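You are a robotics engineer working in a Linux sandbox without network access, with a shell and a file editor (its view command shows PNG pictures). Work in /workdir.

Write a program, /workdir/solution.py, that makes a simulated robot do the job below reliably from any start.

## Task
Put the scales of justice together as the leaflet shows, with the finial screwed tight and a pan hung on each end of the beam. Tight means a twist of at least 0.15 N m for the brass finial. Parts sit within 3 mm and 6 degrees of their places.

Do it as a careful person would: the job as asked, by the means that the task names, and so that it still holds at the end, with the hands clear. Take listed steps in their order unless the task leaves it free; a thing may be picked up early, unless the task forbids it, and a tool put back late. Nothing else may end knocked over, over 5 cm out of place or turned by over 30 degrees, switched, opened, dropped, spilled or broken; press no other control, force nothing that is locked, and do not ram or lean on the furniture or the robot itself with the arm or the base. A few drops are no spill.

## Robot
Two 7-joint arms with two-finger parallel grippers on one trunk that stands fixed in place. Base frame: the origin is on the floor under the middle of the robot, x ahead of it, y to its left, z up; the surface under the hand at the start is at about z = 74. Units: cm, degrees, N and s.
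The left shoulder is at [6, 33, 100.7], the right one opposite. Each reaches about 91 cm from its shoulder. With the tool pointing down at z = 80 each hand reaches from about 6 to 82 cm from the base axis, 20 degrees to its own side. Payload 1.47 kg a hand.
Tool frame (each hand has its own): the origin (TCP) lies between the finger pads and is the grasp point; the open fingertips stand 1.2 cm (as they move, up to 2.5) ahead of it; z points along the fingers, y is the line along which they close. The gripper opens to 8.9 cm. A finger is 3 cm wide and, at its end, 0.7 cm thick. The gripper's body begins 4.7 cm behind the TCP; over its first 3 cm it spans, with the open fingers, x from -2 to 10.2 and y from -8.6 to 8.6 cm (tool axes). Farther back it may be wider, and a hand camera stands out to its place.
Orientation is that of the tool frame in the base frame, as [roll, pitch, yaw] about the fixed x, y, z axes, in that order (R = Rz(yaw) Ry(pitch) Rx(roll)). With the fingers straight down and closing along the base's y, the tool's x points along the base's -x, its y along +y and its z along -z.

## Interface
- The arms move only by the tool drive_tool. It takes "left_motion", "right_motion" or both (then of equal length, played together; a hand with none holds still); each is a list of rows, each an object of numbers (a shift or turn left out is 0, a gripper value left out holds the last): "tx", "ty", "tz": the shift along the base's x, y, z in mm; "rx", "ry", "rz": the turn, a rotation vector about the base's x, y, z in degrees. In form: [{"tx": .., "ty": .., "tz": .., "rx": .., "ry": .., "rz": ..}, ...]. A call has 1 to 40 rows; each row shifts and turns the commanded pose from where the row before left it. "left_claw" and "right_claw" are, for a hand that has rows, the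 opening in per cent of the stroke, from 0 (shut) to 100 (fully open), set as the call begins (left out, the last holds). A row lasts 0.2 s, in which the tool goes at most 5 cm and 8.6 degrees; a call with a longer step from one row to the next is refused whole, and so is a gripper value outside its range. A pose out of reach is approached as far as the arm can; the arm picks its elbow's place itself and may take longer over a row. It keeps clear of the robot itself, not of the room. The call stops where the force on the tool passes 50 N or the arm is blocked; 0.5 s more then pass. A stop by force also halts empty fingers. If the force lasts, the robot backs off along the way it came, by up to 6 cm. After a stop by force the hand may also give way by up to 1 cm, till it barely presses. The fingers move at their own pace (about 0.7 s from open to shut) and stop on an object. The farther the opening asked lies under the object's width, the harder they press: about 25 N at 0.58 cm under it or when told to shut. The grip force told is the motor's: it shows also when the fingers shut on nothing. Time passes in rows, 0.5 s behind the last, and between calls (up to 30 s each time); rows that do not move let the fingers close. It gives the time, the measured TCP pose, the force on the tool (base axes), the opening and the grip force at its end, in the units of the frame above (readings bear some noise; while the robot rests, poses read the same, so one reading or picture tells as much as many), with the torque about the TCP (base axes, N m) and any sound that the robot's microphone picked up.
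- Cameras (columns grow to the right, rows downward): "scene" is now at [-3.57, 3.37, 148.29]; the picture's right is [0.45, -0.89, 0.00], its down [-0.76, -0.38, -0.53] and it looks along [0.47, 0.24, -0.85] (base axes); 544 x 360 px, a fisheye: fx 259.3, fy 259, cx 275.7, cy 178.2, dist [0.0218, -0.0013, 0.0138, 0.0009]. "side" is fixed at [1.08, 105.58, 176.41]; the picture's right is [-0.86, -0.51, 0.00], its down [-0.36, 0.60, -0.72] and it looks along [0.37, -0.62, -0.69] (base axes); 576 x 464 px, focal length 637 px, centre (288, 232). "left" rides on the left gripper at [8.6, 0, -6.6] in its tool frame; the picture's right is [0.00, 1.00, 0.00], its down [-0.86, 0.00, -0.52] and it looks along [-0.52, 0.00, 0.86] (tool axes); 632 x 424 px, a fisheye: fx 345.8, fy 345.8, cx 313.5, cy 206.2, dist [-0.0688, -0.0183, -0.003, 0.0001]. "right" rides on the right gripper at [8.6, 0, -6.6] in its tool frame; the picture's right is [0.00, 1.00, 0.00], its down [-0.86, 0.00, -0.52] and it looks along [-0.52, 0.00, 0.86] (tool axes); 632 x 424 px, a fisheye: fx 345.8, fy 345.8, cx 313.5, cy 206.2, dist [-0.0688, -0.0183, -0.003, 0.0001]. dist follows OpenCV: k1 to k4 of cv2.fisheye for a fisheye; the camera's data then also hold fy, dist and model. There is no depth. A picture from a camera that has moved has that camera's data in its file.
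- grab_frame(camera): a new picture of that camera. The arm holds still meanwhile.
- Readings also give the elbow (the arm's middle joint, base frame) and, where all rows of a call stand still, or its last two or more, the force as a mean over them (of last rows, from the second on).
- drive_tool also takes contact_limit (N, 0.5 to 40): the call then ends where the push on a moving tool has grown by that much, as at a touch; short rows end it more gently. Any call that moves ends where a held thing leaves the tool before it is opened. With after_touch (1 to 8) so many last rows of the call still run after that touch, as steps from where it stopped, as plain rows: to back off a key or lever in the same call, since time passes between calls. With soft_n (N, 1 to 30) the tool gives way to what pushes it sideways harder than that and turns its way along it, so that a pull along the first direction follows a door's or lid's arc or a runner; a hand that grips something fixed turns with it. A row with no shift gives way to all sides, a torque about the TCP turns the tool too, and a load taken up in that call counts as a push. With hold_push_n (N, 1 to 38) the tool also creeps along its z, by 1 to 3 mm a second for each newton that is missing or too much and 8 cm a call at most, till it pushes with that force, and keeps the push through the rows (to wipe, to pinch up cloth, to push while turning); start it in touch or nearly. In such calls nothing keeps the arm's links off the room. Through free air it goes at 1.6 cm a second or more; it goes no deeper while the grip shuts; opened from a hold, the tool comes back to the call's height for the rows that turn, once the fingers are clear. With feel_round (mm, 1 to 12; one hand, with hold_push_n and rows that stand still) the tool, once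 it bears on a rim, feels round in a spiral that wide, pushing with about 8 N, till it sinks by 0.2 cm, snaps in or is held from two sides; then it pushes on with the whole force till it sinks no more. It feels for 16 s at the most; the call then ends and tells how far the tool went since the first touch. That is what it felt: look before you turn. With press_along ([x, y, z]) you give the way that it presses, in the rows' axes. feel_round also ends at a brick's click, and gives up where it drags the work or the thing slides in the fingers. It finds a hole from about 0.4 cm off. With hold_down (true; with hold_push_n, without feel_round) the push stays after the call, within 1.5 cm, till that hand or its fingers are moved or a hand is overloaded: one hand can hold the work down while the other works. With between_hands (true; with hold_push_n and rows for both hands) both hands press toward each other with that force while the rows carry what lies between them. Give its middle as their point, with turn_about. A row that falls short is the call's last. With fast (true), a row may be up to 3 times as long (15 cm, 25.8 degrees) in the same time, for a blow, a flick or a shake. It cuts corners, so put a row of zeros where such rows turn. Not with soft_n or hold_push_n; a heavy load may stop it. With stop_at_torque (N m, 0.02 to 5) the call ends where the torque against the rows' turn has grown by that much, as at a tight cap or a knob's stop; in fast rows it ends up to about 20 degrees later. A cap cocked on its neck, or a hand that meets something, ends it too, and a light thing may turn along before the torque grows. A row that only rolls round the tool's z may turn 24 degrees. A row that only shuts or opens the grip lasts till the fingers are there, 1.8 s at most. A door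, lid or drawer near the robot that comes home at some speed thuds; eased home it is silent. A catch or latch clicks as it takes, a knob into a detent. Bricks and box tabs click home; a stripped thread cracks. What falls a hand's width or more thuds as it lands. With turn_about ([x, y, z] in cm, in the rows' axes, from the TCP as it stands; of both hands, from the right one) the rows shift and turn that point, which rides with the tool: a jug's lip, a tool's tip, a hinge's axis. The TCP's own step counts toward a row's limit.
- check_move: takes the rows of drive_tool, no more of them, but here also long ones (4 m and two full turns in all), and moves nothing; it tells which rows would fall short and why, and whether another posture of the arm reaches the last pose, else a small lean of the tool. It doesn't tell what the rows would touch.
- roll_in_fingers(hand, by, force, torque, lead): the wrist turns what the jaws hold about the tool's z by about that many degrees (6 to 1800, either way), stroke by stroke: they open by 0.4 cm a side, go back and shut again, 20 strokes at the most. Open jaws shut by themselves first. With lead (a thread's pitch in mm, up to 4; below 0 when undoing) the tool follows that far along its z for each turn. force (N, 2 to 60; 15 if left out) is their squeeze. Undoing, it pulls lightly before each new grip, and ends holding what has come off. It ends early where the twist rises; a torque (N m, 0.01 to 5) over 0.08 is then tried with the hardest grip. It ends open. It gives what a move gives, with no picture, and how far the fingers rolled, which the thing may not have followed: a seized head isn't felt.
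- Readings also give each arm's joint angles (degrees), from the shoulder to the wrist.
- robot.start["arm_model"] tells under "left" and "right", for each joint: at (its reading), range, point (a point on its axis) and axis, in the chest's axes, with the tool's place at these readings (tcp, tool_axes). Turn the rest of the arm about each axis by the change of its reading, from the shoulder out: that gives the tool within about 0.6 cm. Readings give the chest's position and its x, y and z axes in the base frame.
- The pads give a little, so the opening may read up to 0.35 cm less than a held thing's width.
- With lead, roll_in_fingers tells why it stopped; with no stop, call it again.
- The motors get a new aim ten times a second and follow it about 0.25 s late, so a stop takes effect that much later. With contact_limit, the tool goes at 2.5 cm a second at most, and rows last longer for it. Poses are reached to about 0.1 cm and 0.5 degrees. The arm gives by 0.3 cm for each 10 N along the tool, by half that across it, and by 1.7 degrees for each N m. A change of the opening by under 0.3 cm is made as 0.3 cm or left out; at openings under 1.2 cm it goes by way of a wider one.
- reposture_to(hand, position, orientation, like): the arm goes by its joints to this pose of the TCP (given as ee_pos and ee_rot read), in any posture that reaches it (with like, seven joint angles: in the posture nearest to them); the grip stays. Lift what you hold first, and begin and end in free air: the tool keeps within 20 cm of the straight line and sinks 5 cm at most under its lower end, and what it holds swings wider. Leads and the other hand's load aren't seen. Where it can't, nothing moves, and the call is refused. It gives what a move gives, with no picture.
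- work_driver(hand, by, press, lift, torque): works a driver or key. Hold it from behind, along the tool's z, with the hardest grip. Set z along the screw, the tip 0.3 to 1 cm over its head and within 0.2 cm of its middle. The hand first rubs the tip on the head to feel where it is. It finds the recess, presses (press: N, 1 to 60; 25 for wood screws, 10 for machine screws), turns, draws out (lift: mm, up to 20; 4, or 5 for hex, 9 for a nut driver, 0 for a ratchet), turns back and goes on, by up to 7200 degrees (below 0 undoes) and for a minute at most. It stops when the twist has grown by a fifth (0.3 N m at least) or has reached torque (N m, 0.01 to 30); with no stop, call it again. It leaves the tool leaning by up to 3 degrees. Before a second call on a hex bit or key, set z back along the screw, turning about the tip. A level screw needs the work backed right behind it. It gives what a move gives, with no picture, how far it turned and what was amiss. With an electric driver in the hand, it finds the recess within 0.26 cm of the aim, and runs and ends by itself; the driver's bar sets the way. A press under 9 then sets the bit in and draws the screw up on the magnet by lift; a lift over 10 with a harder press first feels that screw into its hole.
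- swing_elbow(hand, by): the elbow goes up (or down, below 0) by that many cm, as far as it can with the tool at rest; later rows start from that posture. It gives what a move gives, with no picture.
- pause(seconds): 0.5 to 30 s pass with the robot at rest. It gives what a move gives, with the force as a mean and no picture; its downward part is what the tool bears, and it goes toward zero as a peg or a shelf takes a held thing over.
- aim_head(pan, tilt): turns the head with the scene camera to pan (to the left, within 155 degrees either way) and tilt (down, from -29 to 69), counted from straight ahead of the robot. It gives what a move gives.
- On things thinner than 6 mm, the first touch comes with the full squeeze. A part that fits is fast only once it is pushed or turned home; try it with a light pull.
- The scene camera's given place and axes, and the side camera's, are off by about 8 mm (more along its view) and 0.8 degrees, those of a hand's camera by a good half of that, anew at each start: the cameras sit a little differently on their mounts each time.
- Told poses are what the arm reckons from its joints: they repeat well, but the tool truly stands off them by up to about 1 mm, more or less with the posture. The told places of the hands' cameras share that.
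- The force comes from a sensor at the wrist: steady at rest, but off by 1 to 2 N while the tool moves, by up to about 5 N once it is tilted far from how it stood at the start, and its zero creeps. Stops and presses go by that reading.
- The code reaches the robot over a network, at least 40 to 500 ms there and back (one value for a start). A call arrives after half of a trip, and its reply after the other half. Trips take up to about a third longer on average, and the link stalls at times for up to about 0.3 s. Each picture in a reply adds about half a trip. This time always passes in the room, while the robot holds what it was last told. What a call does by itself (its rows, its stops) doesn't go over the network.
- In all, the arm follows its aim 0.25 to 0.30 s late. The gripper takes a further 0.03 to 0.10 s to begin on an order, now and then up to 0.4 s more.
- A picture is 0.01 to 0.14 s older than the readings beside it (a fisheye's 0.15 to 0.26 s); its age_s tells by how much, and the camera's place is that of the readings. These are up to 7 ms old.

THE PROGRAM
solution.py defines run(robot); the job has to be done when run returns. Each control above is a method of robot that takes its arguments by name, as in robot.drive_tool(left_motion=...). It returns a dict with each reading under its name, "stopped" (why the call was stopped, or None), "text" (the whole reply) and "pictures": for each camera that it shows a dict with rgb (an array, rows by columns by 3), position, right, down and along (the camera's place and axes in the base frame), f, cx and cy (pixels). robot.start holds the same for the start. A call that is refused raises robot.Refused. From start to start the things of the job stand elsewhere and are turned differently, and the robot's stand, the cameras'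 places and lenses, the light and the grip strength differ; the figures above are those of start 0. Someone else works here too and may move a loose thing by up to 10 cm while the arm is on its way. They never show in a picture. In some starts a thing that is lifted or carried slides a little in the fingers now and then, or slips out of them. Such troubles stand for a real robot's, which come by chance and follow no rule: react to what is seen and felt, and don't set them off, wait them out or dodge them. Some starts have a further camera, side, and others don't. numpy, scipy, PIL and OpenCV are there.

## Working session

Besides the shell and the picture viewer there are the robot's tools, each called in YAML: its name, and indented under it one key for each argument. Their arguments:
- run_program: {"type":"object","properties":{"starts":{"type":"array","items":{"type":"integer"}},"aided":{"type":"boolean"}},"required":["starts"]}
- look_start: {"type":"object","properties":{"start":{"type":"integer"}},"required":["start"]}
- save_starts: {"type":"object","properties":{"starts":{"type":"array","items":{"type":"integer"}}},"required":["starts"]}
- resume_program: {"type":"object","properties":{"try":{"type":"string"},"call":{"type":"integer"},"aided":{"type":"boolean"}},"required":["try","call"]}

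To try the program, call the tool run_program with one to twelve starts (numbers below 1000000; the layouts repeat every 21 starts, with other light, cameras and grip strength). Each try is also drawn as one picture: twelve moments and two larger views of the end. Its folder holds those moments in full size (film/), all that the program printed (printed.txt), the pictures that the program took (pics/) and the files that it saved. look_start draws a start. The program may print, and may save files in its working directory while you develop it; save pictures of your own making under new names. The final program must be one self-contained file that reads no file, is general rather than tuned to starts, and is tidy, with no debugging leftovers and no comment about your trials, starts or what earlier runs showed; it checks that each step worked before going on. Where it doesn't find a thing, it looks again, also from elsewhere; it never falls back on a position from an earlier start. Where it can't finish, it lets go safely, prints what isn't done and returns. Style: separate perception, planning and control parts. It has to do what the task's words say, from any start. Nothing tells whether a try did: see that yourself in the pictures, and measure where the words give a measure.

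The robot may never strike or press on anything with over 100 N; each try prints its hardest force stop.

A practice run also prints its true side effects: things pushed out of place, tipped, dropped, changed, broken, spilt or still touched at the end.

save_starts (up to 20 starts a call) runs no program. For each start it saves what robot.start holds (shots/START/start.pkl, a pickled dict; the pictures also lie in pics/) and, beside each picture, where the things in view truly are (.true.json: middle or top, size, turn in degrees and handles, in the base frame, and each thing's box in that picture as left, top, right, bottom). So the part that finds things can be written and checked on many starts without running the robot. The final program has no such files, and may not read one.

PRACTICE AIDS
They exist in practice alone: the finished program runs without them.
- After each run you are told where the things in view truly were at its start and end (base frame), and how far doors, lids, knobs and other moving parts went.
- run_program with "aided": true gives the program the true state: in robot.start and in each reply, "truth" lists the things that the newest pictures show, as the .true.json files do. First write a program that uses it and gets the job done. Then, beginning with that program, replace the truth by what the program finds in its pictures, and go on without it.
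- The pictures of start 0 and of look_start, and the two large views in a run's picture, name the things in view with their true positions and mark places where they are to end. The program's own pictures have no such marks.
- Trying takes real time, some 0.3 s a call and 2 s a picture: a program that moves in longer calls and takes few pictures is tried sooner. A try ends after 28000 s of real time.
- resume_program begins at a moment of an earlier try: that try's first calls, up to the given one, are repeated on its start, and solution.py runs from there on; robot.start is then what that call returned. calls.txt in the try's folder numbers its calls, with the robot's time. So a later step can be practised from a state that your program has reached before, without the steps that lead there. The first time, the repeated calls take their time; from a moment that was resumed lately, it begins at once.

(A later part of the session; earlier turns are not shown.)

```bash
cd /workdir && cat src/i_job.py
```

```text
# ---------------------------------------------------------------------------
# Control: getting about and looking, with one hand at a time
# ---------------------------------------------------------------------------

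PARKS = {"left": hand_down((44, 52, 108)), "right": hand_down((44, -52, 108))}
LOOKOUTS = [
    {"left": [((58, 40, 103), 0, 35), ((58, 24, 103), 90, 15), ((58, 32, 103), -90, 15)],
     "right": [((58, -8, 103), 0, 35), ((58, -6, 103), -70, 12), ((58, -6, 103), 110, 15)]},
    {"left": [((44, 48, 104), 20, 15), ((64, 50, 103), 60, 25), ((62, 16, 103), 0, 30), ((42, 16, 104), -60, 10)],
     "right": [((44, -26, 104), -20, 15), ((64, -28, 103), -60, 25), ((64, 2, 103), 50, 25), ((42, -2, 104), 60, 10)]},
]
FEELER = 3.0             # N, the touch that ends a careful move


class Worker:
    def __init__(self, robot):
        self.hands, self.planner, self.scene = Hands(robot), Planner(robot.start), Scene()
        self.hand = None         # the working hand; the other one is parked
        self.grasp = None        # how it holds a part, as last measured
        self.way_back = []       # the poses by which it came into a tight place

    @property
    def tool(self):
        return self.hands.tool(self.hand)

    def space(self, *without):
        things = [thing for thing in self.scene.parts + [self.scene.leaflet] if thing and thing not in without]
        return Space(things, self.scene.calibration.table)

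    def route(self, goal):
        held = self.scene.held
        load = apply(inv(self.grasp.tool), SHAPES[held.kind].cloud) if held else np.zeros((0, 3))
        return self.planner.route(self.hand, self.hands.joints(self.hand), self.tool, goal,
                                  self.hands.opening(self.hand), load, self.space())

    def plain_posture(self, tool):
        return self.planner.arms[self.hand].postures(tool[None])[0][0]

    def back_off(self):
        while self.way_back:
            self.hands.straight(self.hand, self.way_back.pop(), 1.0)

    def go_along(self, path):
        """Follow a path, more slowly with a part that would roll on if it fell; gives the reason if it was stopped."""
        held = self.scene.held
        rolls = held and (held.kind in ROUND or is_lying_pan(held.kind, held.pose))
        stopped = self.hands.follow(self.hand, path, GENTLE if rolls else BRISK)
        self.check_hold()
        return stopped

    def park(self, routed=True):
        """Take the hand aside and bring its arm into its plainest posture. With no route, it feels its way up first."""
        self.back_off()
        park = PARKS[self.hand]
        if routed and (path := self.route(park)) is not None:
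            self.go_along(path)
        elif ways := list(self.planner.ways_up(self.hand, self.tool, park[2, 3] - self.tool[2, 3])):
            path = max(ways, key=lambda way: self.space().hand_gap(way[1:], self.hands.opening(self.hand)).min())
            self.hands.follow(self.hand, path, 0.5, contact_limit=2 * FEELER)
        if self.tool[2, 3] < park[2, 3] - 4:
            path = self.route(shift(*5 * unit((park - self.tool)[:3, 3] * (1, 1, 0))) @ self.tool)
            if path is not None:
                self.go_along(path)
            raise Trouble(f"the {self.hand} hand could not rise high enough for its arm to swing freely")
        self.hands.reposture(self.hand, park, self.plain_posture(park))
        self.check_hold()

    def use(self, hand, opening):
        """Work with this hand from now on; an arm that has wound itself up is straightened."""
        self.back_off()
        if self.hand and (self.hand != hand or np.abs(self.plain_posture(self.tool) - self.hands.joints(hand)).max() > 45):
            self.park()
        self.hand = hand
        if abs(self.hands.opening(hand) - opening) > 0.3:
            self.hands.open(hand, opening)

    def way_to(self, goal):
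        """A clear path to a pose, or None. The hand is parked first if no path leads there from where it is."""
        self.back_off()
        path = self.route(goal)
        if path is None:
            self.park()
            path = self.route(goal)
        return path

    def travel(self, goal):
        path = self.way_to(goal)
        if path is None:
            raise Blocked(f"there is no clear way for the {self.hand} hand")
        self.arrive(self.go_along(path), goal)

    def creep(self, goal, step=0.5):
        """A straight move that ends at a touch."""
        self.clear_arm(goal)
        self.arrive(self.hands.straight(self.hand, goal, step, contact_limit=2 * FEELER), goal)

    def clear_arm(self, goal):
        """Make sure that the arm stays clear on the straight way to a pose; an elbow that has sunk is raised for that."""
        for _ in range(4):
            if self.planner.arm_clear(self.hand, self.hands.joints(self.hand), line(self.tool, goal), self.space()):
                return
            self.hands.raise_elbow(self.hand)
        raise Trouble(f"the {self.hand} arm would come too close to something")

    def arrive(self, stopped, goal):
        self.check_hold()
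        distance, angle = apart(self.tool, goal)
        if distance > 0.5 or angle > 3:
            raise Trouble(f"the {self.hand} hand stayed {distance:.1f} cm and {angle:.0f} degrees short ({stopped})")

    def check_hold(self):
        held, opening = self.scene.held, self.hands.opening(self.hand)
        if held and opening < 0.15:
            self.scene.forget(held)
            raise Surprise(f"the {held.kind} has left the fingers")
        if held and opening < self.grasp.width - 0.7:
            self.grasp = self.grasp._replace(width=opening, carries=False)
            raise Surprise(f"the {held.kind} has slid and hangs by a thinner place")

    def held_height(self):
        """How far the held part is over the table."""
        cloud = apply(self.tool @ inv(self.grasp.tool), SHAPES[self.scene.held.kind].cloud)
        return cloud[:, 2].min() - self.scene.calibration.table

    def view(self):
        picture = self.hands.picture(self.hand)
        return View(self.hand, picture, self.scene.calibration, self.tool, self.hands.opening(self.hand))

    def look(self):
        """Take a picture and bring the scene and the grasp up to date."""
        view, held = self.view(), self.scene.held
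        self.check_hold()
        if held:
            held.pose = self.tool @ inv(self.grasp.tool)
            self.scene.locate_held(view)
            self.grasp = self.grasp._replace(tool=inv(held.pose) @ self.tool)
        self.scene.update(view)
        return view

    def look_at_plinth(self):
        view = self.look()
        if not self.scene.locate_plinth([view]):
            raise Surprise("the plinth is not where it was")
        return view

    def tour(self, lookouts):
        """Pictures from those of these places that the hands can get to."""
        views = []
        for hand in sorted(lookouts, key=lambda hand: hand != self.hand):
            for lookout in lookouts[hand]:
                self.use(hand, FULL_OPENING)
                path = self.way_to(hand_down(*lookout))
                if path is not None:
                    self.go_along(path)
                    views.append(self.view())
        return views

    def round_plinth(self):
        """Lookouts from which the plinth is seen closely and from several sides."""
        middle = self.scene.plinth.middle
        hand = HANDS[int(middle[1] < 0)]
        places = [(middle + apply(turn(Z, azimuth), (-14, 0, 18)), azimuth, 30) for azimuth in (-80, -20, 40, 100, 160)]
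        costs = self.planner.arms[hand].postures(np.array([hand_down(*place) for place in places]))[1]
        return {hand: [place for place, cost in zip(places, costs) if np.isfinite(cost)][:4]}

    def look_round_plinth(self):
        views = self.tour(self.round_plinth())
        if not views or not self.scene.locate_plinth(views):
            raise Surprise("the plinth is not where it was")
        return views


# ---------------------------------------------------------------------------
# Control: taking, leaving and mounting parts
# ---------------------------------------------------------------------------

CAUGHT = {"column": 1.0, "beam": 0.45, "finial": 0.45, "pan": 0.75}   # a part that catches stays higher over its seat
SPIRALS = {"column": 4, "beam": 1.5, "finial": 4, "pan": 4}           # mm; a caught beam is round the stud already
TIGHT = 0.15             # N m
TWIST = 0.24             # N m, well over tight and well under what turns the plinth on the table
THREAD_LEAD = 0.8        # mm


class Handler(Worker):
    def __init__(self, robot):
        super().__init__(robot)
        self.intent = None       # the hand and the tool pose that the present plan depends on

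    def pick(self, thing, move):
        opening = move.grasp.width + PLAY
        self.intent = move.hand, move.tool
        self.use(move.hand, opening)
        self.travel(move.tool @ shift(z=-HOVER))
        if not self.scene.locate(thing, [self.look()]):
            raise Surprise(f"the {thing.kind} is not where it was")
        grasp = renewed(move.grasp, move.tool, thing)
        _, tool = nearest_hold(thing.kind, [table_site(thing.pose)], grasp, move.tool)
        distance, angle = apart(tool, move.tool)
        if distance > 1 or angle > 8 or not fitting(SHAPES[thing.kind].cloud, [grasp]):
            raise Surprise(f"the {thing.kind} has moved")
        if self.space(thing).hand_gap(line(tool @ shift(z=-HOVER), tool), opening).min() < 0:
            raise Trouble(f"the {thing.kind} has to be taken another way")
        self.hands.straight(self.hand, tool @ shift(z=1 - HOVER))
        self.way_back = [tool @ shift(z=-HOVER)]
        self.creep(tool)
        self.hands.open(self.hand, 0)
        width = self.hands.opening(self.hand)
        if abs(width - grasp.width + 0.05) > 0.35:
            self.let_go(opening)
            self.scene.forget(thing)
            self.look()
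            raise Trouble(f"the fingers closed to {width:.1f} cm where the {thing.kind} should be")
        self.scene.parts.remove(thing)
        self.scene.held, self.grasp, self.way_back = thing, grasp, []

    def let_go(self, opening):
        self.hands.open(self.hand, opening)
        self.way_back = [self.planner.retreat(self.hand, self.tool)]
        self.back_off()

    def lower(self, goal, beyond=0.7):
        """Go down till the held part bears; gives how far it then is over its goal."""
        self.clear_arm(goal)
        self.hands.straight(self.hand, shift(z=-beyond) @ goal, 0.25, contact_limit=FEELER)
        self.check_hold()
        return self.tool[2, 3] - goal[2, 3]

    def head_for(self, sites):
        """Carry the held part to where the way into the easiest of these sites begins; gives it and the tool's goal."""
        kind = self.scene.held.kind
        placing = self.planner.placing(self.hand, kind, self.grasp, sites, self.space())
        if placing is None:
            raise Trouble(f"the {kind} cannot be brought there as it is held")
        site, goal = placing
        self.intent = self.hand, goal
        self.travel(shift(*site.way[0]) @ goal)
        return site, goal

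    def leave(self, site):
        """Let the held part go at a site on the table, and see how it has come to rest."""
        thing, self.scene.held = self.scene.held, None
        thing.pose, thing.perched = site.rest, False
        self.scene.parts.append(thing)
        self.let_go(self.grasp.width + PLAY)
        if not self.scene.locate(thing, [self.look()]):
            self.scene.forget(thing)

    def put_down(self, site):
        kind = self.scene.held.kind
        _, goal = self.head_for([site])
        self.look()
        if not self.space().admits(kind, site, 1.0):
            raise Surprise(f"the place for the {kind} is no longer free")
        before, (_, goal) = goal, nearest_hold(kind, [site], self.grasp, goal)
        distance, angle = apart(before, goal)
        if distance > 1.5 or angle > 10:
            raise Surprise(f"the {kind} has shifted in the fingers")
        self.creep(shift(z=1.5) @ goal)
        if self.lower(goal, 0.5 if site.rest is site.pose else 0) > 0.7:
            self.look()
            if self.held_height() > 0.7:
                raise Trouble(f"the {kind} did not come down on the table")
        self.leave(site)

    def drag(self, site):
        """Slide the held part over the table; the heavy plinth is lifted just clear of it."""
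        held = self.scene.held
        _, goal = nearest_hold(held.kind, [site], self.grasp, site.pose @ inv(held.pose) @ self.tool)
        raised = shift(z=1.4 if held.kind == "plinth" else 0.05)
        self.clear_arm(goal)
        self.hands.follow(self.hand, raised @ np.array([self.tool, goal]), 0.8)
        self.hands.straight(self.hand, goal)
        self.leave(site)

    def line_up(self, site, goal, stations):
        """Bring the held part along these stations of its way, steering by sight; gives the seat and the tool's goal."""
        held = self.scene.held
        for count, (here, there) in enumerate(zip(stations, stations[1:] + stations[-1:] * 3), 1):
            self.look_at_plinth()
            if held.fit < GOOD_FIT:
                raise Trouble(f"the {held.kind} is not seen in the fingers as it should be")
            before, (seat, goal) = goal, nearest_hold(held.kind, seats(self.scene.plinth, held.kind), self.grasp, goal)
            distance, angle = apart(before, goal)
            if distance > 1.5 or angle > 15:
                raise Surprise(f"the {held.kind} and its seat have shifted against each other")
            if distance > 0.3 or angle > 3:
                self.creep(shift(*here) @ goal)
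            if here is not there:
                self.way_back.append(shift(*here) @ goal)
            self.creep(shift(*there) @ goal)
            if count >= len(stations) and distance < 0.08:
                break
        return site._replace(pose=seat.pose), goal

    def insert(self, goal):
        """Slide the held part home, feeling for the hole where it catches; tells whether it got there."""
        kind, over = self.scene.held.kind, self.lower(goal)
        for _ in range(4):
            if over < CAUGHT[kind]:
                break
            self.hands.feel(self.hand, SPIRALS[kind])
            self.check_hold()
            before, over = over, self.tool[2, 3] - goal[2, 3]
            if before - over < 0.15:
                break
        beside_pin = kind == "pan" and np.linalg.norm((self.tool - goal)[:2, 3]) > 0.75
        return -0.55 < over < CAUGHT[kind] and not beside_pin

    def square_up(self, goal):
        """Undo the turn that feeling round may have given the held part."""
        axis, degrees = shift(*(self.tool @ inv(self.grasp.tool))[:3, 3]), rotation_vector(self.tool, goal)[2]
        if abs(degrees) > 0.7:
            self.hands.straight(self.hand, axis @ turn(Z, degrees) @ inv(axis) @ self.tool)

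    def mount(self, sites):
< truncated lines 316-317 >
...  site, goal = self.head_for(sites)
        stations = list(site.way)
        for _ in range(3):
            site, goal = self.line_up(site, goal, stations)
            self.way_back.append(self.tool)
            if self.insert(goal):
                if kind not in ROUND:
                    self.square_up(goal)
                self.scene.held = None
                self.scene.mounted.append((kind, inv(self.scene.plinth.pose) @ site.pose))
                return self.let_go(self.grasp.width + PLAY)
            print(f"the {kind} did not go home")
            self.hands.straight(self.hand, self.way_back.pop(), 1.0)
            stations = stations[-1:]
        raise Trouble(f"the {kind} would not go to its seat")

    def grip_finial(self):
        """Set a hand upright round the finial's drum."""
        self.intent = self.planner.upright_hand(finial_grip(self.scene.plinth.pose), self.space())
        if self.intent is None:
            raise Trouble("no hand can stand upright over the finial")
        hand, tool = self.intent
        self.use(hand, 2 * FINIAL_RADIUS + PLAY)
        self.travel(shift(z=3) @ tool)
        self.look_at_plinth()
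        grip = finial_grip(self.scene.plinth.pose)
        if np.linalg.norm(grip - tool[:3, 3]) > 1:
            raise Surprise("the finial is not where it was")
        tool = pose(tool[:3, :3], grip)
        self.hands.straight(hand, shift(z=2.8) @ tool)
        self.way_back = [shift(z=3) @ tool]
        self.creep(tool)

    def screw_finial(self):
        """Roll the finial down its thread till it is hard to turn; tells whether it then bears the twist."""
        self.grip_finial()
        try:
            stiff = any(self.hands.screw(self.hand, 1800, TWIST, THREAD_LEAD) for _ in range(4))
            return stiff and self.hands.bears_twist(self.hand, 1.2 * TIGHT)
        finally:
            self.let_go(2 * FINIAL_RADIUS + PLAY)

    def loosen_finial(self):
        self.grip_finial()
        try:
            self.hands.screw(self.hand, -540, 2 * TWIST, -THREAD_LEAD)
        finally:
            self.let_go(2 * FINIAL_RADIUS + PLAY)


# ---------------------------------------------------------------------------
# Control: the job, step by step
# ---------------------------------------------------------------------------

FINIAL = 2               # its place among the mounted parts
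PATIENCE = 90            # moves for one step; one that fails counts by its toll
SEARCHES = 4             # surveys in a row that may miss a part
IN_PLACE = (0.3, 4.5)    # cm and degrees; the angle leaves room for an error in measuring it


def in_place(deviation):
    """Whether a part that is seen so far from its seat counts as mounted."""
    return deviation is not None and (np.array(apart(deviation, np.eye(4))) < IN_PLACE).all()


class Job(Handler):
    def __init__(self, robot):
        super().__init__(robot)
        self.tight = self.inspected = False
        self.setbacks = 0        # since the held part was taken
        self.searches = 0        # since all parts were last known
        self.approved = None     # where the plinth stood when it was last found workable

    def undone(self):
        steps = list(PARTS[1 + len(self.scene.mounted):])
        if not self.tight:
            steps.insert(len(steps) - steps.count("pan"), "tightening")
        return (*steps, "inspection") if not self.inspected else ()

    def start(self):
        for self.hand in HANDS:
            self.park(routed=False)

    def free_seats(self, kind, *without):
        plinth = self.scene.plinth
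        if not plinth or kind != self.undone()[0]:
            return []
        return [site for site in seats(plinth, kind) if self.space(plinth, *without).admits(kind, site, 0.8)]

    def survey(self):
        """Look the table over, from more and more places while something is missing."""
        scene, views = self.scene, []
        for lookouts in LOOKOUTS:
            views += self.tour(lookouts)
            scene.survey(views)
            if not scene.missing and all(part.fit > SURE_FIT for part in scene.parts if part.kind in scene.fallen):
                return
        if scene.plinth:
            views += self.tour(self.round_plinth())
            kind = self.undone()[0]
            sites = seats(scene.plinth, kind) if kind in PARTS else []
            scene.search(views, [(kind, site.pose) for site in sites])
            for part in scene.others():
                if part.kind == kind and part.perched:
                    self.take_as_mounted(part, sites)
        if scene.missing:
            raise Trouble("not found: " + ", ".join(scene.missing))

    def take_as_mounted(self, part, sites):
        """A part that has fallen right onto its seat stays there."""
        for site in sites:
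            if any(in_place(inv(site.pose) @ T) for T in part.pose @ symmetries(part.kind)):
                self.scene.parts.remove(part)
                self.scene.mounted.append((part.kind, inv(self.scene.plinth.pose) @ site.pose))
                return

    def measure(self, index):
        """How far a mounted part is from its seat, seen from here and, if it seems off, from other sides."""
        deviation = self.scene.deviation(index, [self.look_at_plinth()])
        return deviation if in_place(deviation) else self.scene.deviation(index, self.look_round_plinth())

    def check_seat(self, index, deviation):
        """Make sure that a part is in its place; one that is not will be taken off and mounted anew."""
        kind, offset = self.scene.mounted[index]
        if not in_place(deviation):
            del self.scene.mounted[index]
            self.scene.fallen.add(kind)
            if deviation is not None:
                self.scene.parts.append(Thing(kind, self.scene.plinth.pose @ offset @ deviation, perched=True))
            raise Surprise(f"the {kind} is not seen in its place")
        distance, angle = apart(deviation, np.eye(4))
        print(f"the {kind} sits {10 * distance:.1f} mm and {angle:.1f} degrees from its place")

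    def carry_out(self, thing, move):
        self.setbacks = 0
        way = self.way_off_seat(thing, move)
        self.pick(thing, move)
        self.way_back = [offset @ self.tool for offset in way]
        self.deliver(move.site)

    def way_off_seat(self, thing, move):
        """How a part has to be drawn off the scales so that it does not pull them over."""
        sites = seats(self.scene.plinth, thing.kind) if thing.kind == self.undone()[0] else []
        sites = [site for site in sites if threaded(thing, site)]
        way = self.planner.way_off(thing, move, sites, self.space(thing)) if sites else []
        if way is None:
            self.intent = move.hand, move.tool
            raise Blocked(f"the {thing.kind} cannot be drawn off the scales that way")
        return way

    def deliver(self, site):
        if site.rest is None:
            self.mount(self.free_seats(self.scene.held.kind))
            index = len(self.scene.mounted) - 1
            self.check_seat(index, self.measure(index))
        elif site.way:
            self.put_down(site)
        else:
            self.tight &= self.scene.held.kind != "plinth"       # the plinth is held by the finial, which may turn
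            self.drag(site)

    def slide_plinth(self, suits=lambda plinth: True):
        """The shortest slide of the plinth to where it suits and the rest of the job is easy, or None."""
        if self.undone()[0] == "tightening":     # the loose finial covers all that the plinth could be held by
            return None
        plinth, bare = self.scene.plinth, self.space(*self.scene.parts)
        return self.planner.drag(plinth, self.space(plinth),
                                 lambda moved: suits(moved) and self.planner.workable(moved, bare, 3.5))

    def prepare(self):
        """A thing that should be moved before the next step, and the move, or None.

        That is the plinth if it is out of easy reach, or a part that the growing scales would shield."""
        plinth, bare = self.scene.plinth, self.space(*self.scene.parts)
        if self.approved is None or apart(self.approved, plinth.pose)[0] > 1:
            move = None if self.planner.workable(plinth, bare, 6) else self.slide_plinth()
            if move:
                return plinth, move
            self.approved = plinth.pose
        for kind, model in list(stages(plinth))[1:]:
            for thing in self.scene.parts:
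                if thing.kind == kind and not self.planner.takeable(thing, bare.plus(model)):
                    move = self.planner.choose(thing, [], self.space(thing))
                    if move:
                        return thing, move
        return None

    def way_to_seat(self, thing, *without):
        """The first move that brings a part to a seat, if these other things were gone, or None."""
        sites = self.free_seats(thing.kind, thing, *without)
        return self.planner.choose(thing, sites, self.space(thing, *without)) if sites else None

    def fetch(self, kind):
        """A part of this kind and the first move that brings it to its seat, else something that makes room for it."""
        things = [thing for thing in self.scene.parts if thing.kind == kind]
        options = [(thing, move) for thing in things if (move := self.way_to_seat(thing))]
        if options:
            return min(options, key=lambda option: option[1].cost)
        for thing in things:
            for other, move in self.ways_to_make_room(thing):
                if move:
                    return other, move
        for thing in things:
            self.scene.forget(thing)
        raise OutOfReach(f"the {kind} seems out of reach and is looked for anew")

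    def draw_near(self, thing, space):
        return self.planner.drag(thing, space, lambda moved: self.planner.takeable(moved, space, 2.5))

    def ways_to_make_room(self, thing):
        """Draw a part nearer, clear away what keeps it from its seat, or move the plinth."""
        plinth, planner = self.scene.plinth, self.planner
        takeable = planner.takeable(thing, self.space(thing))
        if not takeable:
            yield thing, self.draw_near(thing, self.space(thing))
        centre = (plinth if takeable else thing).middle
        loose = sorted(self.scene.others(thing, plinth), key=lambda other: np.linalg.norm(other.middle - centre))
        for gone in (loose[:count + 1] for count in range(len(loose))):
            if self.way_to_seat(thing, *gone) or not takeable and self.draw_near(thing, self.space(thing, *gone)):
                for other in reversed(gone):
                    yield other, planner.choose(other, [], self.space(other))
                break
        rest = self.space(thing, plinth)
        if takeable:
            if not planner.workable(plinth, self.space(*self.scene.parts), 3.5):
                yield plinth, self.slide_plinth()
            yield thing, self.draw_near(thing, self.space(thing))
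        elif planner.takeable(thing, rest, 4):
            yield plinth, self.slide_plinth(lambda moved: planner.takeable(thing, rest.plus(moved), 4))
        elif drag := self.draw_near(thing, rest):
            yield plinth, self.slide_plinth(lambda moved: planner.slides_freely(thing, drag, rest.plus(moved)))

    def go_on_holding(self, to_seat):
        """Find a new way for the part that is still in the hand."""
        held = self.scene.held
        self.back_off()
        self.look()
        sites = self.free_seats(held.kind) if to_seat and not self.scene.missing else []
        move = self.planner.choose(held, sites, self.space(), (self.hand, self.grasp)) if self.grasp.carries else None
        if move is None:
            return self.drop_off()
        self.deliver(move.site)

    def drop_off(self):
        """Set the held part down, however it may come to rest: on the freest spot, unless it is low already."""
        if self.held_height() > 3:
            spot, = self.space().free_spots([MIDDLE])
            self.travel(hand_down(spot + 20 * Z))
        self.hands.straight(self.hand, shift(z=-self.held_height() - 0.3) @ self.tool, 0.4, contact_limit=FEELER)
        self.scene.forget(self.scene.held)
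        self.let_go(max(self.grasp.width, 3) + PLAY)

    def tighten(self):
        """Screw the finial home. If it turns stiff while it is still high, it is undone for a new try."""
        stiff = self.screw_finial()
        self.scene.mounted[FINIAL] = "finial", shift(z=FINIAL_SEAT)
        if not in_place(self.measure(FINIAL)):
            self.scene.mounted[FINIAL] = "finial", shift(z=THREAD_TOP)
            if stiff:
                self.loosen_finial()
            if self.measure(FINIAL) is None and len(self.scene.mounted) == FINIAL + 1:
                self.check_seat(FINIAL, None)
            raise Trouble("the finial has not gone down its thread")
        if not stiff:
            raise Trouble("the finial is not tight")
        print(f"the finial is home and bears a twist of over {TIGHT} N m")
        self.tight = True

    def inspect(self):
        views = self.look_round_plinth()
        for index in (FINIAL + 1, FINIAL + 2):
            self.check_seat(index, self.scene.deviation(index, views))
        self.inspected = True

    def step(self):
        if self.scene.held:
            self.go_on_holding(self.setbacks < 3)
        elif self.scene.missing:
            self.searches += 1
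            self.survey()
            self.searches = 0
        elif self.undone()[0] == "inspection":
            self.inspect()
        elif job := self.prepare():
            self.carry_out(*job)
        elif self.undone()[0] == "tightening":
            self.tighten()
        else:
            self.carry_out(*self.fetch(self.undone()[0]))

    def attempt(self, action, *arguments):
        """Carry out an action and note what goes wrong; gives how much patience that has taken."""
        self.intent = None
        try:
            action(*arguments)
        except (Trouble, ValueError, cv2.error) as trouble:
            print(trouble)
            self.setbacks += 1
            if self.intent and not isinstance(trouble, Surprise):
                self.planner.shunned.append((*self.intent, np.inf if isinstance(trouble, Blocked) else SHUN))
            return getattr(trouble, "toll", Trouble.toll)
        return 1

    def work(self):
        self.attempt(self.start)
        spent = Counter()
        while (steps := self.undone()) and spent[steps] < PATIENCE and self.searches < SEARCHES:
            if not spent[steps]:
                self.planner.shunned.clear()
            spent[steps] += self.attempt(self.step)
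        for _ in range(3):
            if self.scene.held:
                self.attempt(self.go_on_holding, False)
        self.attempt(self.park)
        print("Not done: " + ", ".join(self.undone()) if self.undone() else "The scales are put together.")


def run(robot):
    Job(robot).work()
```

```bash
cd /workdir && cat src/g_planner.py src/f_grasps.py
```

```text
# ---------------------------------------------------------------------------
# Planning: clearances, routes and the choice of grasps
# ---------------------------------------------------------------------------

HOVER = 8.0              # how far the open hand stands back for a look before it takes a part
PLAY = 1.4               # how much wider than a part the fingers open
HANDLING = 4.0           # the cost of one more pick and place, against the costs of awkward grasps
SHUN = 2.5               # the cost of a pose that has led to trouble
EASY_TILT = dict.fromkeys(SHAPES, 25) | {"finial": 45}   # degrees of the hand's lean at a seat that cost 1
LINK_RADIUS = 5.5
BULGES = ((-7, 0), (0, 10), (0, -10), (-15, 0), (-10, 15), (-10, -15), (8, 0), (16, 0), (-24, 0))   # detours of a route
TABLE = ((20, -55), (110, 75))   # the corners of its top, roughly
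ROLL = 30                # how far a fallen part may roll
SKIM = 4.0               # how high over the bare table a part is carried
BERTH = 6.0              # how far it then stays from other things

# Zones of the table, as x and y spans, in which parts are set down; both hands reach the middle.
MIDDLE = ((42, 62), (-16, 20))
SIDES = [((46, 66), (28, 48)), ((46, 66), (-32, -16)), ((46, 66), (12, 44)), ((46, 66), (-28, 0))]

# A beam that is held by its faces cannot be set down flat; let go like this, it tips onto its underside.
TIPPED = [shift(z=0.6) @ resting("beam", turn(X, roll)) for roll in (48, -48)]

Site = namedtuple("Site", "pose way rest")               # way: the offsets through which a part comes in, if lifted
Move = namedtuple("Move", "cost hand grasp tool site")   # tool: where the hand takes the part


def table_site(T, rest=None):
    """A place on the table, with the pose in which a part that is left there comes to rest. Seats have none."""
    return Site(T, [2.5 * Z], T if rest is None else rest)


def seats(plinth, kind):
    """The free seats for a kind of part. Each way ends just over the first touch."""
    if kind != "pan":
        height = {"column": STEP_TOP, "beam": STEP_TOP + COLUMN_HEIGHT, "finial": THREAD_TOP}[kind]
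        return [Site(plinth.pose @ shift(z=height), [(STUD_TOP - height + gap) * Z for gap in (2.0, 0.45)], None)]
    beam = plinth.pose @ dict(plinth.mounted)["beam"]
    hung = [plinth.pose @ offset for other, offset in plinth.mounted if other == "pan"]
    ends = beam @ turn(Z, np.array([0, 180])) @ shift(PIN_SPAN, 0, BEAM_HEIGHT - BOSS_BOTTOM)
    ways = [np.array([start, (2.3, 0, 2.6), (0, 0, 2.6), (0, 0, 2.0)])
            for start in ((6.3, 0, 2.6), (2.3, 5.9, 2.6), (2.3, -5.9, 2.6))]
    return [Site(end, list(way @ end[:3, :3].T), None)
            for end in ends if all(apart(end, pan)[0] > PIN_SPAN for pan in hung) for way in ways]


def threaded(thing, seat):
    """Whether a part is at a seat or part of the way on to it. A pan may hang anywhere on the beam's arm."""
    x, y, z = apply(inv(seat.pose), thing.pose[:3, 3])
    return np.hypot(max(x, -x - PIN_SPAN * (thing.kind == "pan"), 0), y) < 3 and -2 < z < seat.way[-1][2] + 0.3


def stages(plinth):
    """Each kind that is yet to be mounted, with the scales as they will stand by then."""
    for kind in PARTS[1 + len(plinth.mounted):]:
        yield kind, plinth
        plinth = plinth.moved(np.eye(4))
        plinth.mounted.append((kind, inv(plinth.pose) @ seats(plinth, kind)[0].pose))


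def nearest_hold(kind, sites, grasp, tool):
    """The site, and the tool pose that holds a part there, which lie nearest to a tool pose."""
    holds = [(site, hold) for site in sites for hold in site.pose @ symmetries(kind) @ grasp.tool]
    return min(holds, key=lambda pair: np.dot(apart(pair[1], tool), (1, 0.2)))


def exposure(points):
    """How far a part that fell at these points could roll past the table's edge."""
    xy = np.asarray(points)[..., :2]
    return np.maximum(ROLL - np.minimum(xy - TABLE[0], TABLE[1] - xy).min(-1), 0)


def hand_points(opening):
    """The hand's boxes, with room to spare round all but the fingers' ends, and their corners."""
    boxes = np.vstack([hand_boxes(opening), [CAMERA_BOX]])
    boxes[4:] += (-0.5, 0.5)
    return boxes, np.array([(x, y, z) for xs, ys, zs in boxes for x in xs for y in ys for z in zs])


def lowest(tools, opening, load):
    """The height of the lowest point of the hand and its load, for each pose of the tool."""
    return apply(tools, np.vstack([hand_points(opening)[1], load]))[..., 2].min(-1)


class Space:
    """The room that the table and some things leave free."""

    def __init__(self, things, table):
        self.things, self.table = things, table
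        self.cloud = np.vstack([thing.cloud for thing in things] + [[(0, 0, -1e3)]])
        self.tree = cKDTree(self.cloud)

    def plus(self, thing):
        return Space(self.things + [thing], self.table)

    def top(self, kinds):
        return max([thing.cloud[:, 2].max() for thing in self.things if thing.kind in kinds] + [self.table])

    def free_spots(self, zones):
        """The roomiest spot in each of these zones of the table, all well apart."""
        chosen = []
        for (x0, x1), (y0, y1) in zones:
            spots = np.array([(x, y, self.table) for x in range(x0, x1 + 1, 4) for y in range(y0, y1 + 1, 4)], float)
            room = cKDTree(self.cloud[:-1, :2]).query(spots[:, :2])[0]
            merit = np.minimum(room, 18) - 0.1 * np.linalg.norm(spots - spots.mean(0), axis=1) - 0.4 * exposure(spots)
            for other in chosen:
                merit -= 100 * (np.linalg.norm(spots - other, axis=1) < 12)
            chosen.append(spots[merit.argmax()])
        return chosen

    def distance(self, points):
        return np.minimum(self.tree.query(points, distance_upper_bound=10)[0], 10)

    def hand_gap(self, tools, opening):
        """How far the hand stays from the things (3 cm at most); negative where it meets the table."""
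        boxes, corners = hand_points(opening)
        gaps = np.where(apply(tools, corners)[..., 2].min(1) > self.table + 0.07, 3.0, -1.0)
        bounds = np.stack([corners.min(0), corners.max(0)], -1)[None]
        for chunk in np.array_split(np.flatnonzero(gaps > 0), 1 + len(tools) // 100):
            if len(chunk):
                near = self.cloud[cKDTree(tools[chunk, :3, 3]).query(self.cloud)[0] < 30]
                local = apply(inv(tools[chunk]), near)
                index = np.nonzero(box_distance(local, bounds) < 3)
                np.minimum.at(gaps, chunk[index[0]], box_distance(local[index], boxes))
        return gaps

    def link_gap(self, arm, joints):
        """How far the forearm and the wrist stay from the things and the table."""
        spine = arm.spine(joints)
        return np.minimum(self.distance(spine), spine[..., 2] - self.table).min(1) - LINK_RADIUS

    def admits(self, kind, site, gap):
        """Whether a part keeps this far from the things at a site and on its way there."""
        places = pose(p=np.array(site.way + [np.zeros(3)])) @ site.pose
        return self.load_gap(places, SHAPES[kind].cloud).min() > gap

    def load_gap(self, tools, load):
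        return self.distance(apply(tools, load)).min(1) if len(load) else np.full(len(tools), 10.0)


class Planner:
    def __init__(self, start):
        self.arms = {hand: Arm(start, hand) for hand in HANDS}
        self.shunned = []        # (hand, tool pose, cost) for what has led to trouble in the present step

    def shun(self, hand, tools):
        """The extra cost of tool poses within about 4 cm or 25 degrees of those that led to trouble."""
        return sum(np.where(np.linalg.norm((tools - tool) * (7, 7, 7, 1), axis=(1, 2)) < 4, cost, 0)
                   for other, tool, cost in self.shunned if other == hand)

    def burden(self, hand, tools, openings, space):
        """How awkward each tool pose is; infinite if it is out of reach or not clear."""
        gaps, cost = np.zeros(len(tools)), np.full(len(tools), np.inf)
        near = self.arms[hand].stretch(tools) < LONGEST_STRETCH + 0.5
        for opening in np.unique(openings[near]):
            gaps[near & (openings == opening)] = space.hand_gap(tools[near & (openings == opening)], opening)
        clear = gaps > 0.07
        if clear.any():
            joints, awkward = self.arms[hand].postures(tools[clear])
            awkward[space.link_gap(self.arms[hand], joints) < 1] = np.inf
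            cost[clear] = awkward + np.maximum(1 - gaps[clear], 0)
        return cost

    def rate(self, hand, kind, grasps, site, space):
        """The cost of each grasp at a site, and the tool pose of its best look-alike.

        The hand has to be clear on its way in, and should have room overhead on its way out."""
        alike = site.pose @ symmetries(kind)[:, None] @ np.array([grasp.tool for grasp in grasps])
        tools, widths = alike.reshape(-1, 4, 4), np.tile([grasp.width for grasp in grasps], len(alike))
        tilt = 180 - lean(tools)
        at_seat = np.where(tilt < 65, (tilt / EASY_TILT[kind]) ** 2 + 8 * np.maximum(-tools[:, 2, 0], 0), np.inf)
        cost = self.shun(hand, tools) + (at_seat if site.rest is None else np.zeros(len(tools)))
        stations = [(tools, widths)] + [(tools @ shift(z=-back), widths + PLAY) for back in (0, HOVER / 2, HOVER)]
        stations += [(shift(*offset) @ tools, widths) for offset in site.way]
        worst = np.where(np.isfinite(cost), 0, np.inf)
        for poses, openings in stations:
            alive = np.isfinite(worst)
            if alive.any():
                worst[alive] = np.maximum(worst[alive], self.burden(hand, poses[alive], openings[alive], space))
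        leaning = np.isfinite(worst) & (tilt > 20)
        if leaning.any():
            overhead = [space.hand_gap(shift(z=up) @ tools[leaning] @ shift(z=-HOVER), widths[leaning].max() + PLAY)
                        for up in (4, 8, 12)]
            worst[leaning] += 2 * HANDLING * (np.min(overhead, axis=0) < 1.5)
        cost = (cost + worst + 0.2 * (1 - tools[:, 0, 0])).reshape(alike.shape[:2])
        return cost.min(0), alike[cost.argmin(0), np.arange(len(grasps))]

    def spare_sites(self, kind, zones, space):
        """Places in these zones of the table where a part can be set down and taken anew."""
        sites = []
        for spot in space.free_spots(zones):
            for attitude, yaws in RESTS[kind][:2 if kind in ROUND else 1]:
                for place in shift(*spot) @ turn(Z, np.arange(0, yaws[-1] + 1, 30)):
                    sites.append(table_site(place @ resting(kind, attitude)))
                    if kind == "beam":
                        sites += [table_site(place @ tipped, sites[-1].rest) for tipped in TIPPED]
        return [site for site in sites if space.admits(kind, site, 2.5)]

    def choose(self, thing, seats, space, holding=None):
        """The first move of the easiest way to bring a part to one of its seats, or None.

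        With no seats given it is put aside. Holding is the hand and the grasp, if the part
        is in a hand already; with no way to a seat it is then put aside as well."""
        grasps = [grasp for grasp in grasps_at(thing.kind, thing.pose) if grasp.carries] + ([holding[1]] if holding else [])
        own = np.array([grasp.cost for grasp in grasps])

        def rated(site):
            return np.array([self.rate(hand, thing.kind, grasps, site, space)[0] for hand in HANDS])

        first, tools = zip(*(self.rate(hand, thing.kind, grasps, table_site(thing.pose), space) for hand in HANDS))
        if holding:
            first = np.full(np.shape(first), np.inf)
            first[HANDS.index(holding[0]), -1] = 0
        if not np.isfinite(first).any():
            return None
        never = np.full(np.shape(first), np.inf)
        sites, arriving, leaving = [None] + seats, [never] + [rated(site) for site in seats], [first] + [never] * len(seats)
        for zones, enough in (([], 2 * HANDLING), ([MIDDLE, MIDDLE], 4 * HANDLING), (SIDES, np.inf)):
            for site in self.spare_sites(thing.kind, zones, space):
                sites.append(site)
                arriving.append(rated(site))
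                leaving.append(arriving[-1] if site.rest is site.pose else rated(table_site(site.rest)))
            pairs = np.array(leaving)[:, None] + np.array(arriving) + own + HANDLING
            graph = pairs.min((2, 3))
            totals, before = dijkstra(np.where(np.isfinite(graph), graph, 0), indices=0, return_predecessors=True)
            totals[1 + len(seats):] += (1e3 if holding else np.inf) if seats else 0
            step = 1 + np.r_[totals[1:], np.inf].argmin()
            total = np.r_[totals, np.inf][step]
            if total < enough:
                break
        if not np.isfinite(total):
            return None
        while before[step] != 0:
            step = before[step]
        h, g = np.unravel_index(pairs[0, step].argmin(), pairs.shape[2:])
        return Move(total, HANDS[h], grasps[g], tools[h][g], sites[step])

    def placing(self, hand, kind, grasp, sites, space):
        """The easiest of these sites for a part that is held so, with the tool's pose there, or None."""
        ratings = [self.rate(hand, kind, [grasp], site, space) for site in sites]
        options = [(costs[0], site, tools[0]) for site, (costs, tools) in zip(sites, ratings) if np.isfinite(costs[0])]
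        return min(options, key=lambda option: option[0])[1:] if options else None

    def way_off(self, thing, move, seats, space):
        """The offsets, last to first, by which a part comes free of the seats that it is threaded on, or None."""
        for seat in seats:
            aside = (seat.pose - thing.pose)[:3, 3] * (1, 1, 0)
            way = pose(p=np.array([offset + aside * (np.hypot(*offset[:2]) > 1) for offset in seat.way]))
            burdens = self.burden(move.hand, way @ move.tool, np.full(len(way), move.grasp.width), space)
            if np.isfinite(burdens).all() and space.load_gap(way[:1], thing.cloud).min() > 0.5:
                return way
        return None

    def workable(self, plinth, space, limit):
        """Whether each step that is left can be done with no more than this cost."""
        if len(plinth.mounted) <= 3 and self.upright_hand(finial_grip(plinth.pose), space) is None:
            return False
        return all(self.easy(kind, seats(model, kind)[:3], space.plus(model), limit) for kind, model in stages(plinth))

    def takeable(self, thing, space, limit=8):
        return self.easy(thing.kind, [table_site(thing.pose)], space, limit)

    def easy(self, kind, sites, space, limit):
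        """Whether a part can be held at one of these sites with no more than this cost."""
        grasps = sorted((g for g in grasps_at(kind, sites[0].pose) if g.carries and g.cost < limit), key=lambda g: g.cost)
        batches = [grasps[first:first + 40] for first in range(0, len(grasps), 40)]
        return any((self.rate(hand, kind, batch, site, space)[0] + [g.cost for g in batch]).min() < limit
< truncated lines 268-278 >
...s[:len(tools), 6]) / 180 + self.shun(hand, tools))
        h, t = np.unravel_index(np.argmin(costs), np.shape(costs))
        return (HANDS[h], tools[t]) if np.isfinite(costs[h][t]) else None

    def drag(self, thing, space, suits):
        """The shortest slide of a thing over the table that makes it suit, as a Move, or None."""
        if thing.cloud[:, 2].min() > space.table + STEP_TOP - 0.5:
            return None
        grasps = fitting(apply(inv(thing.pose), thing.cloud), grasps_at(thing.kind, thing.pose))
        moves = []
        for hand in HANDS if grasps else []:
            costs, tools = self.rate(hand, thing.kind, grasps, table_site(thing.pose), space)
            moves += [Move(cost + grasp.cost, hand, grasp, tool, None)
                      for cost, grasp, tool in zip(costs, grasps, tools) if cost < np.inf]
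        moves = sorted(moves, key=lambda move: move.cost)[:8]
        centre = shift(*thing.pose[:2, 3])
        slides = [(np.hypot(x, y) + abs(yaw) / 6, shift(x, y) @ centre @ turn(Z, yaw) @ inv(centre))
                  for x in range(-21, 7, 3) for y in range(-15, 16, 3) for yaw in (0, 25, -25, 50, -50)]
        for _, slide in sorted(slides, key=lambda pair: pair[0])[1:] if moves else []:
            site = Site(slide @ thing.pose, [], slide @ thing.pose)
            clear = next((move for move in moves if self.slides_freely(thing, move._replace(site=site), space)), None)
            if clear and suits(thing.moved(slide)):
                return clear._replace(site=site)
        return None

    def slides_freely(self, thing, move, space):
        """Whether a drag keeps both the thing and the hand clear."""
        motions = np.vstack([[thing.pose], line(thing.pose, move.site.pose)]) @ inv(thing.pose)
        gaps = space.load_gap(motions, thing.cloud)
        if gaps.min() < min(1.5, gaps[0] - 0.15) or gaps[-1] < 1.5:
            return False
        tools = np.vstack([motions @ move.tool, [motions[-1] @ move.tool @ shift(z=-HOVER)]])
        return np.isfinite(self.burden(move.hand, tools, np.full(len(tools), move.grasp.width + PLAY), space)).all()

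    def arm_clear(self, hand, joints, tools, space):
        """Whether the arm stays clear along a short way, starting from the posture that it has."""
        arm = self.arms[hand]
        return space.link_gap(arm, arm.solve(tools, np.tile(joints, (len(tools), 1)), 8)[0]).min() > 0.4

    def retreat(self, hand, tool):
        """The pose to which a hand draws back along its fingers, as far as the arm's reach lets it."""
        tools = tool @ pose(p=np.outer(np.linspace(HOVER, 3, 6), -Z))
        within = self.arms[hand].stretch(tools) < LONGEST_STRETCH + 0.3
        return tools[within.argmax() if within.any() else -1]

    def climb(self, hand, tool, height):
        """A path up by this height that draws in where the arm's reach ends, or None."""
        arm = self.arms[hand]
        inward = unit((arm.shoulder - tool[:3, 3]) * (1, 1, 0))
        rises, pulls = np.linspace(0, height, 2 + int(height / 2))[1:], np.arange(0, 18, 1.5)
        tools = pose(p=rises[:, None, None] * Z + pulls[:, None] * inward) @ tool
        within = arm.stretch(tools) < LONGEST_STRETCH - 0.7 * (rises[:, None] > 2)
        if not within.any(1).all():
            return None
        return np.vstack([[tool], tools[np.arange(len(rises)), within.argmax(1)]])

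    def ways_up(self, hand, tool, height):
        """Paths up by this height: at once, or after drawing back along the fingers."""
        for back in (0, 3, 6, 9):
            drawn = shift(z=0.1 * back) @ tool @ shift(z=-back)
            rest = self.climb(hand, drawn, max(height - (drawn - tool)[2, 3], 0.01))
            if rest is not None:
                yield np.vstack([[tool], line(tool, drawn), rest[1:]])

    def skimming(self, hand, path, opening, load, space):
        """A path let down wherever there is ample room, so that a part that slips does not fall far."""
        arm, heights = self.arms[hand], lowest(path, opening, load)
        needed = heights.copy()
        for level in np.arange(space.table + SKIM, heights.max(), 2.0)[::-1]:
            index = 1 + np.flatnonzero((needed[1:-1] > level) & (needed[1:-1] < level + 2.01))
            if len(index):
                tools = pose(p=np.outer(level - heights[index], Z)) @ path[index]
                roomy = ((space.hand_gap(tools, opening) >= 3) & (space.load_gap(tools, load) > BERTH)
                         & (space.link_gap(arm, arm.postures(tools)[0]) > 4) & (arm.stretch(tools) < LONGEST_STRETCH))
                needed[index[roomy]] = level
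        run = np.cumsum([0] + [max(np.linalg.norm((b - a)[:2, 3]), apart(a, b)[1] / 5) for a, b in zip(path, path[1:])])
        ramps = (needed - 3 * np.maximum(np.abs(run[:, None] - run) - 1.5, 0)).max(1)
        path = pose(p=np.outer(np.minimum(ramps - heights, 0), Z)) @ path
        return np.vstack([path[:1], *map(line, path, path[1:])])

    def route(self, hand, joints, start, goal, opening, load, space):
        """A clear path for the tool: up, across and down.

        The load, a held part's points in the tool frame, is kept low and away from the table's edges if it can be."""
        arm = self.arms[hand]

        def height(tools):
            return lowest(tools, opening, load)

        def gaps(tools):
            return np.minimum(space.hand_gap(tools, opening), space.load_gap(tools, load))

        def clear(path):
            needed = np.min([np.linalg.norm((path[:, :3, 3] - end[:3, 3]) / (4, 4, 40), axis=1) + 0.7 * gap - 0.1
                             for end, gap in zip((start, goal), at_ends)], axis=0)
            return (gaps(path) >= np.minimum(needed, 2.0)).all()

        def passable(path):
            passed = arm.follow(path, joints) if clear(path) else None
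            return passed is not None and space.link_gap(arm, passed).min() > 0.5

        at_ends = gaps(np.array([start, goal]))
        distance, angle = apart(start, goal)
        if distance < 6 and angle < 30 and passable(line(start, goal)):
            return line(start, goal)
        tall = ("column", "pan") if len(load) else ("column", "pan", "plinth", "finial")
        safe = max(space.top(tall) + 2.5, space.table + 6, min(height(goal), space.table + 22))
        for level in safe + np.array([0, 5, 10, -4, -8]):
            up, down = (next(filter(clear, self.ways_up(hand, end, level - height(end))), None) for end in (start, goal))
            risen = arm.follow(up, joints) if up is not None and down is not None else None
            if risen is None:
                continue
            arrived = arm.postures(down[-1:])[0][0]
            count = int(max(apart(up[-1], down[-1])[0] / 1.2, np.abs(arrived - risen[-1]).max() / 4)) + 3
            shares = np.linspace(0, 1, count)
            swing = arm.forward(risen[-1] + shares[:, None] * (arrived - risen[-1]))[0]
            bumps = np.sin(np.pi * np.array([shares, shares ** 2.5, (1 - shares) ** 2.5]))
            direct = (np.linspace(up[-1], down[-1], count) - swing)[:, :3, 3] * (1, 1, 0)
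            detours = [(0, 0, 0), direct] + [np.outer(bump, (*bulge, 0)) for bulge in BULGES for bump in bumps]
            ways = [pose(p=detour) @ swing for detour in detours]
            if len(load):
                ways.sort(key=lambda way: (exposure(way[:, :3, 3]).max() - exposure(way[[0, -1], :3, 3]).max()) // 3)
            for across in ways:
                across[:, 2, 3] += np.maximum(level - height(across), 0)
                path = np.vstack([up[1:], across[1:-1], down[::-1]])
                if passable(path):
                    return low if len(load) and passable(low := self.skimming(hand, path, opening, load, space)) else path
        return None


# ---------------------------------------------------------------------------
# Planning: the ways to hold each part
# ---------------------------------------------------------------------------

Grasp = namedtuple("Grasp", "tool width cost carries")   # tool: its pose in the part's frame


def pinch(width, tip, tilt, cost, frame=np.eye(4), carries=True):
    """A grasp along the frame's y, either way round.

    The hand leans from the frame's z towards its x, with the middle of the
    fingertips at tip (x, z). A grasp that does not carry only serves to drag."""
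    tool = frame @ shift(tip[0], 0, tip[1]) @ turn(Y, tilt) @ turn(X, 180) @ shift(z=-fingertip(width))
    return [Grasp(tool @ turn(Z, spin), width, cost, carries) for spin in (0, 180)]


def sine_cosine(degrees):
    return np.array([np.sin(np.radians(degrees)), np.cos(np.radians(degrees))])


def plinth_grasps():
    """By the rod, else by the stud or the finial once the rod is covered."""
    for tilt in (0, 20, 40, 55):
        sine, cosine = sine_cosine(tilt)
        for azimuth, width in ((0, 0.5), (90, 1.0)):
            yield from pinch(width, (-sine, 12.5 - cosine), tilt, tilt / 60 + 1 - width, turn(Z, azimuth), False)
        for azimuth in range(0, 180, 30):
            for width, cost in ((0.45, 3), (2 * FINIAL_RADIUS, 6)):
                tip = (-FINGER_HALF_WIDTH * cosine * (tilt > 0), FINIAL_SEAT + 0.25 + FINGER_HALF_WIDTH * sine)
                yield from pinch(width, tip, tilt, tilt / 60 + cost, turn(Z, azimuth), False)


def column_grasps():
    for tilt in (0, 12, 25, 40):
        yield from pinch(3.2, (0, 10.7) - 1.7 * sine_cosine(tilt), tilt, tilt / 60)
    for tilt in (45, 60, 75, 90, 110, 130):
        for bite in (1.2, 0.6):
            yield from pinch(2.55, (0, 6.0) - bite * sine_cosine(tilt), tilt, 2.2 - bite)
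    for width, height, tilts in ((2.55, 2.8, [90]), (2.55, 4.0, [110, 135]), (2.55, 7.3, [45, 70]),
                                 (3.94, 0.3, [105, 135, 150]), (3.29, 10.7, [45, 60])):
        for tilt in tilts:
            yield from pinch(width, (0, height) - 0.6 * sine_cosine(tilt), tilt, width, carries=False)


def beam_grasps():
    for tilt in (0, 15, 30, 45):
        tip = (-min(1.1, tilt / 23), 0.2 + FINGER_HALF_WIDTH * sine_cosine(tilt)[0])
        yield from pinch(1.95, tip, tilt, (tilt / 25) ** 2)
    for side in (90, -90):
        for bite in (0.55, 0.1):
            yield from pinch(BEAM_HEIGHT, (3.6, -bite), 0, 2 - bite, shift(z=BEAM_HEIGHT / 2) @ turn(X, side))
    for side in (75, -75, 90, -90, 105, -105, 121, -121):
        for tilt, bite in ((0, 0.75), (0, 0.3), (20, 0.3), (-20, 0.3), (35, -0.3), (-35, -0.3)):
            yield from pinch(1.15, (3.6, -bite), tilt, 2 - bite, shift(z=BEAM_HEIGHT / 2) @ turn(X, side), False)
    for azimuth in (45, 65, 90, 115, 135, 225, 245, 270, 295, 315):
        for tilt in (20, 30, 40):
            yield from pinch(0.4, (0, 1.15 + tilt / 110), tilt, tilt / 20, shift(PIN_SPAN) @ turn(Z, azimuth), False)


def finial_grasps():
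    width = 2 * FINIAL_RADIUS
    for tilt in (0, 15):
        yield from pinch(width, (0, 0.4 + tilt / 50), tilt, tilt / 30)
    for tilt, floors in ((30, [-0.3, 0.15]), (45, [-0.3, 0.15]), (60, [-0.3, 0.15]), (75, [0.15]), (90, [-0.6]),
                         (110, [-0.3]), (130, [0.4])):
        for floor in floors:
            sine, cosine = FINGER_HALF_WIDTH * np.abs(sine_cosine(tilt))
            overlap = FINIAL_DRUM - floor - min(sine, 0.9) * (tilt < 70)
            yield from pinch(width, (0.2 - FINIAL_RADIUS + cosine, floor + sine), tilt, max(0.0, 1.5 - overlap))
    for aside in (0, 0.8):
        yield from pinch(FINIAL_HEIGHT, (aside, -0.35), 0, 2.5, shift(z=FINIAL_HEIGHT / 2) @ turn(X, 90))
    yield from pinch(FINIAL_HEIGHT, (0, -0.15), 0, 3, shift(z=FINIAL_HEIGHT / 2) @ turn(X, 90), False)


def pan_grasps():
    """By the boss. Pads that meet the stays let the pan twist and lean, which will only do for dragging."""
    for azimuth in range(0, 180, 15):
        on_boss = abs(azimuth - 90) <= 45
        for tilt in (0, 12, 25, 40):
            for low in (BOSS_BOTTOM + 0.2, BOSS_BOTTOM + 0.45):
                cost = tilt / 50 + abs(azimuth - 90) / 45 + 3 * (low - BOSS_BOTTOM - 0.2)
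                yield from pinch(2.2 if on_boss else 2.35, (0, low), tilt, cost, turn(Z, azimuth), on_boss)


def is_lying_pan(kind, T):
    return kind == "pan" and lean(T) > 45


def upper_side(T):
    """The turn about a lying part's own axis that points its x upward."""
    return turn(Z, np.degrees(np.arctan2(T[2, 1], T[2, 0])))


def lying_pan_grasps(T):
    """By the boss, from the side that is up, as deep as the fingers can go; across the dish for dragging.

    A pan can only be stood up if that leaves the hand's camera over the fingers."""
    for azimuth in (0, 18, -18, 32, -32):
        for tilt in (65, 85, 105, 125, 145):
            yield from pinch(6.75, (0, 0.8) - 0.7 * sine_cosine(tilt), tilt, 1, upper_side(T) @ turn(Z, azimuth), False)
    floor = apply(T, SHAPES["pan"].corners)[:, 2].min() + 0.11
    ends = [(side * FINGER_HALF_WIDTH, 0, fingertip(2.2)) for side in (1, -1)]
    for tilt in (50, 62, 74, 84, 92):
        sine, cosine = sine_cosine(tilt)
        for aside in (-1.0, -0.5, 0, 0.5, 0.85, 1.15, 1.45):
            for bite in np.arange(1.0, 0.15, -0.05):
                tip = (-aside * cosine - bite * sine, (BOSS_BOTTOM + BOSS_TOP) / 2 + aside * sine - bite * cosine)
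                grasps = pinch(2.2, tip, tilt, 1.8 - 1.5 * bite, upper_side(T))
                if apply(T @ grasps[0].tool, ends)[:, 2].min() > floor:
                    yield from (grasp._replace(carries=grasp.tool[2, 0] > 0) for grasp in grasps)
                    break


def finial_grip(plinth):
    """Where the TCP has to be to roll the finial by its drum, for this pose of the plinth."""
    return apply(plinth, (THREAD_TOP + 0.45 + fingertip(2 * FINIAL_RADIUS)) * Z)


def box_distance(points, boxes):
    """How far each point lies outside the nearest box, along the axis where that is most."""
    middles, halves = boxes.mean(-1), np.diff(boxes)[..., 0] / 2
    return np.min([(np.abs(points - middle) - half).max(-1) for middle, half in zip(middles, halves)], axis=0)


def fitting(cloud, grasps):
    """The grasps in which a part's points touch nothing of the hand but the pads."""
    return [g for g in grasps if box_distance(apply(inv(g.tool), cloud), hand_boxes(g.width + 0.3)).min() > 0.02]


GRASPS = {kind: fitting(SHAPES[kind].cloud, grasps) for kind, grasps in (
    ("plinth", plinth_grasps()), ("column", column_grasps()), ("beam", beam_grasps()),
    ("finial", finial_grasps()), ("pan", pan_grasps()))}


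def grasps_at(kind, T):
    """The ways to hold a part that has this pose."""
    return GRASPS[kind] + (fitting(SHAPES[kind].cloud, lying_pan_grasps(T)) if is_lying_pan(kind, T) else [])


def renewed(grasp, tool, thing):
    """A grasp that was planned with this tool pose, for the part as measured since: a lying pan may have rolled."""
    if not is_lying_pan(thing.kind, thing.pose):
        return grasp
    return grasp._replace(tool=upper_side(thing.pose) @ inv(upper_side(tool @ inv(grasp.tool))) @ grasp.tool)
```

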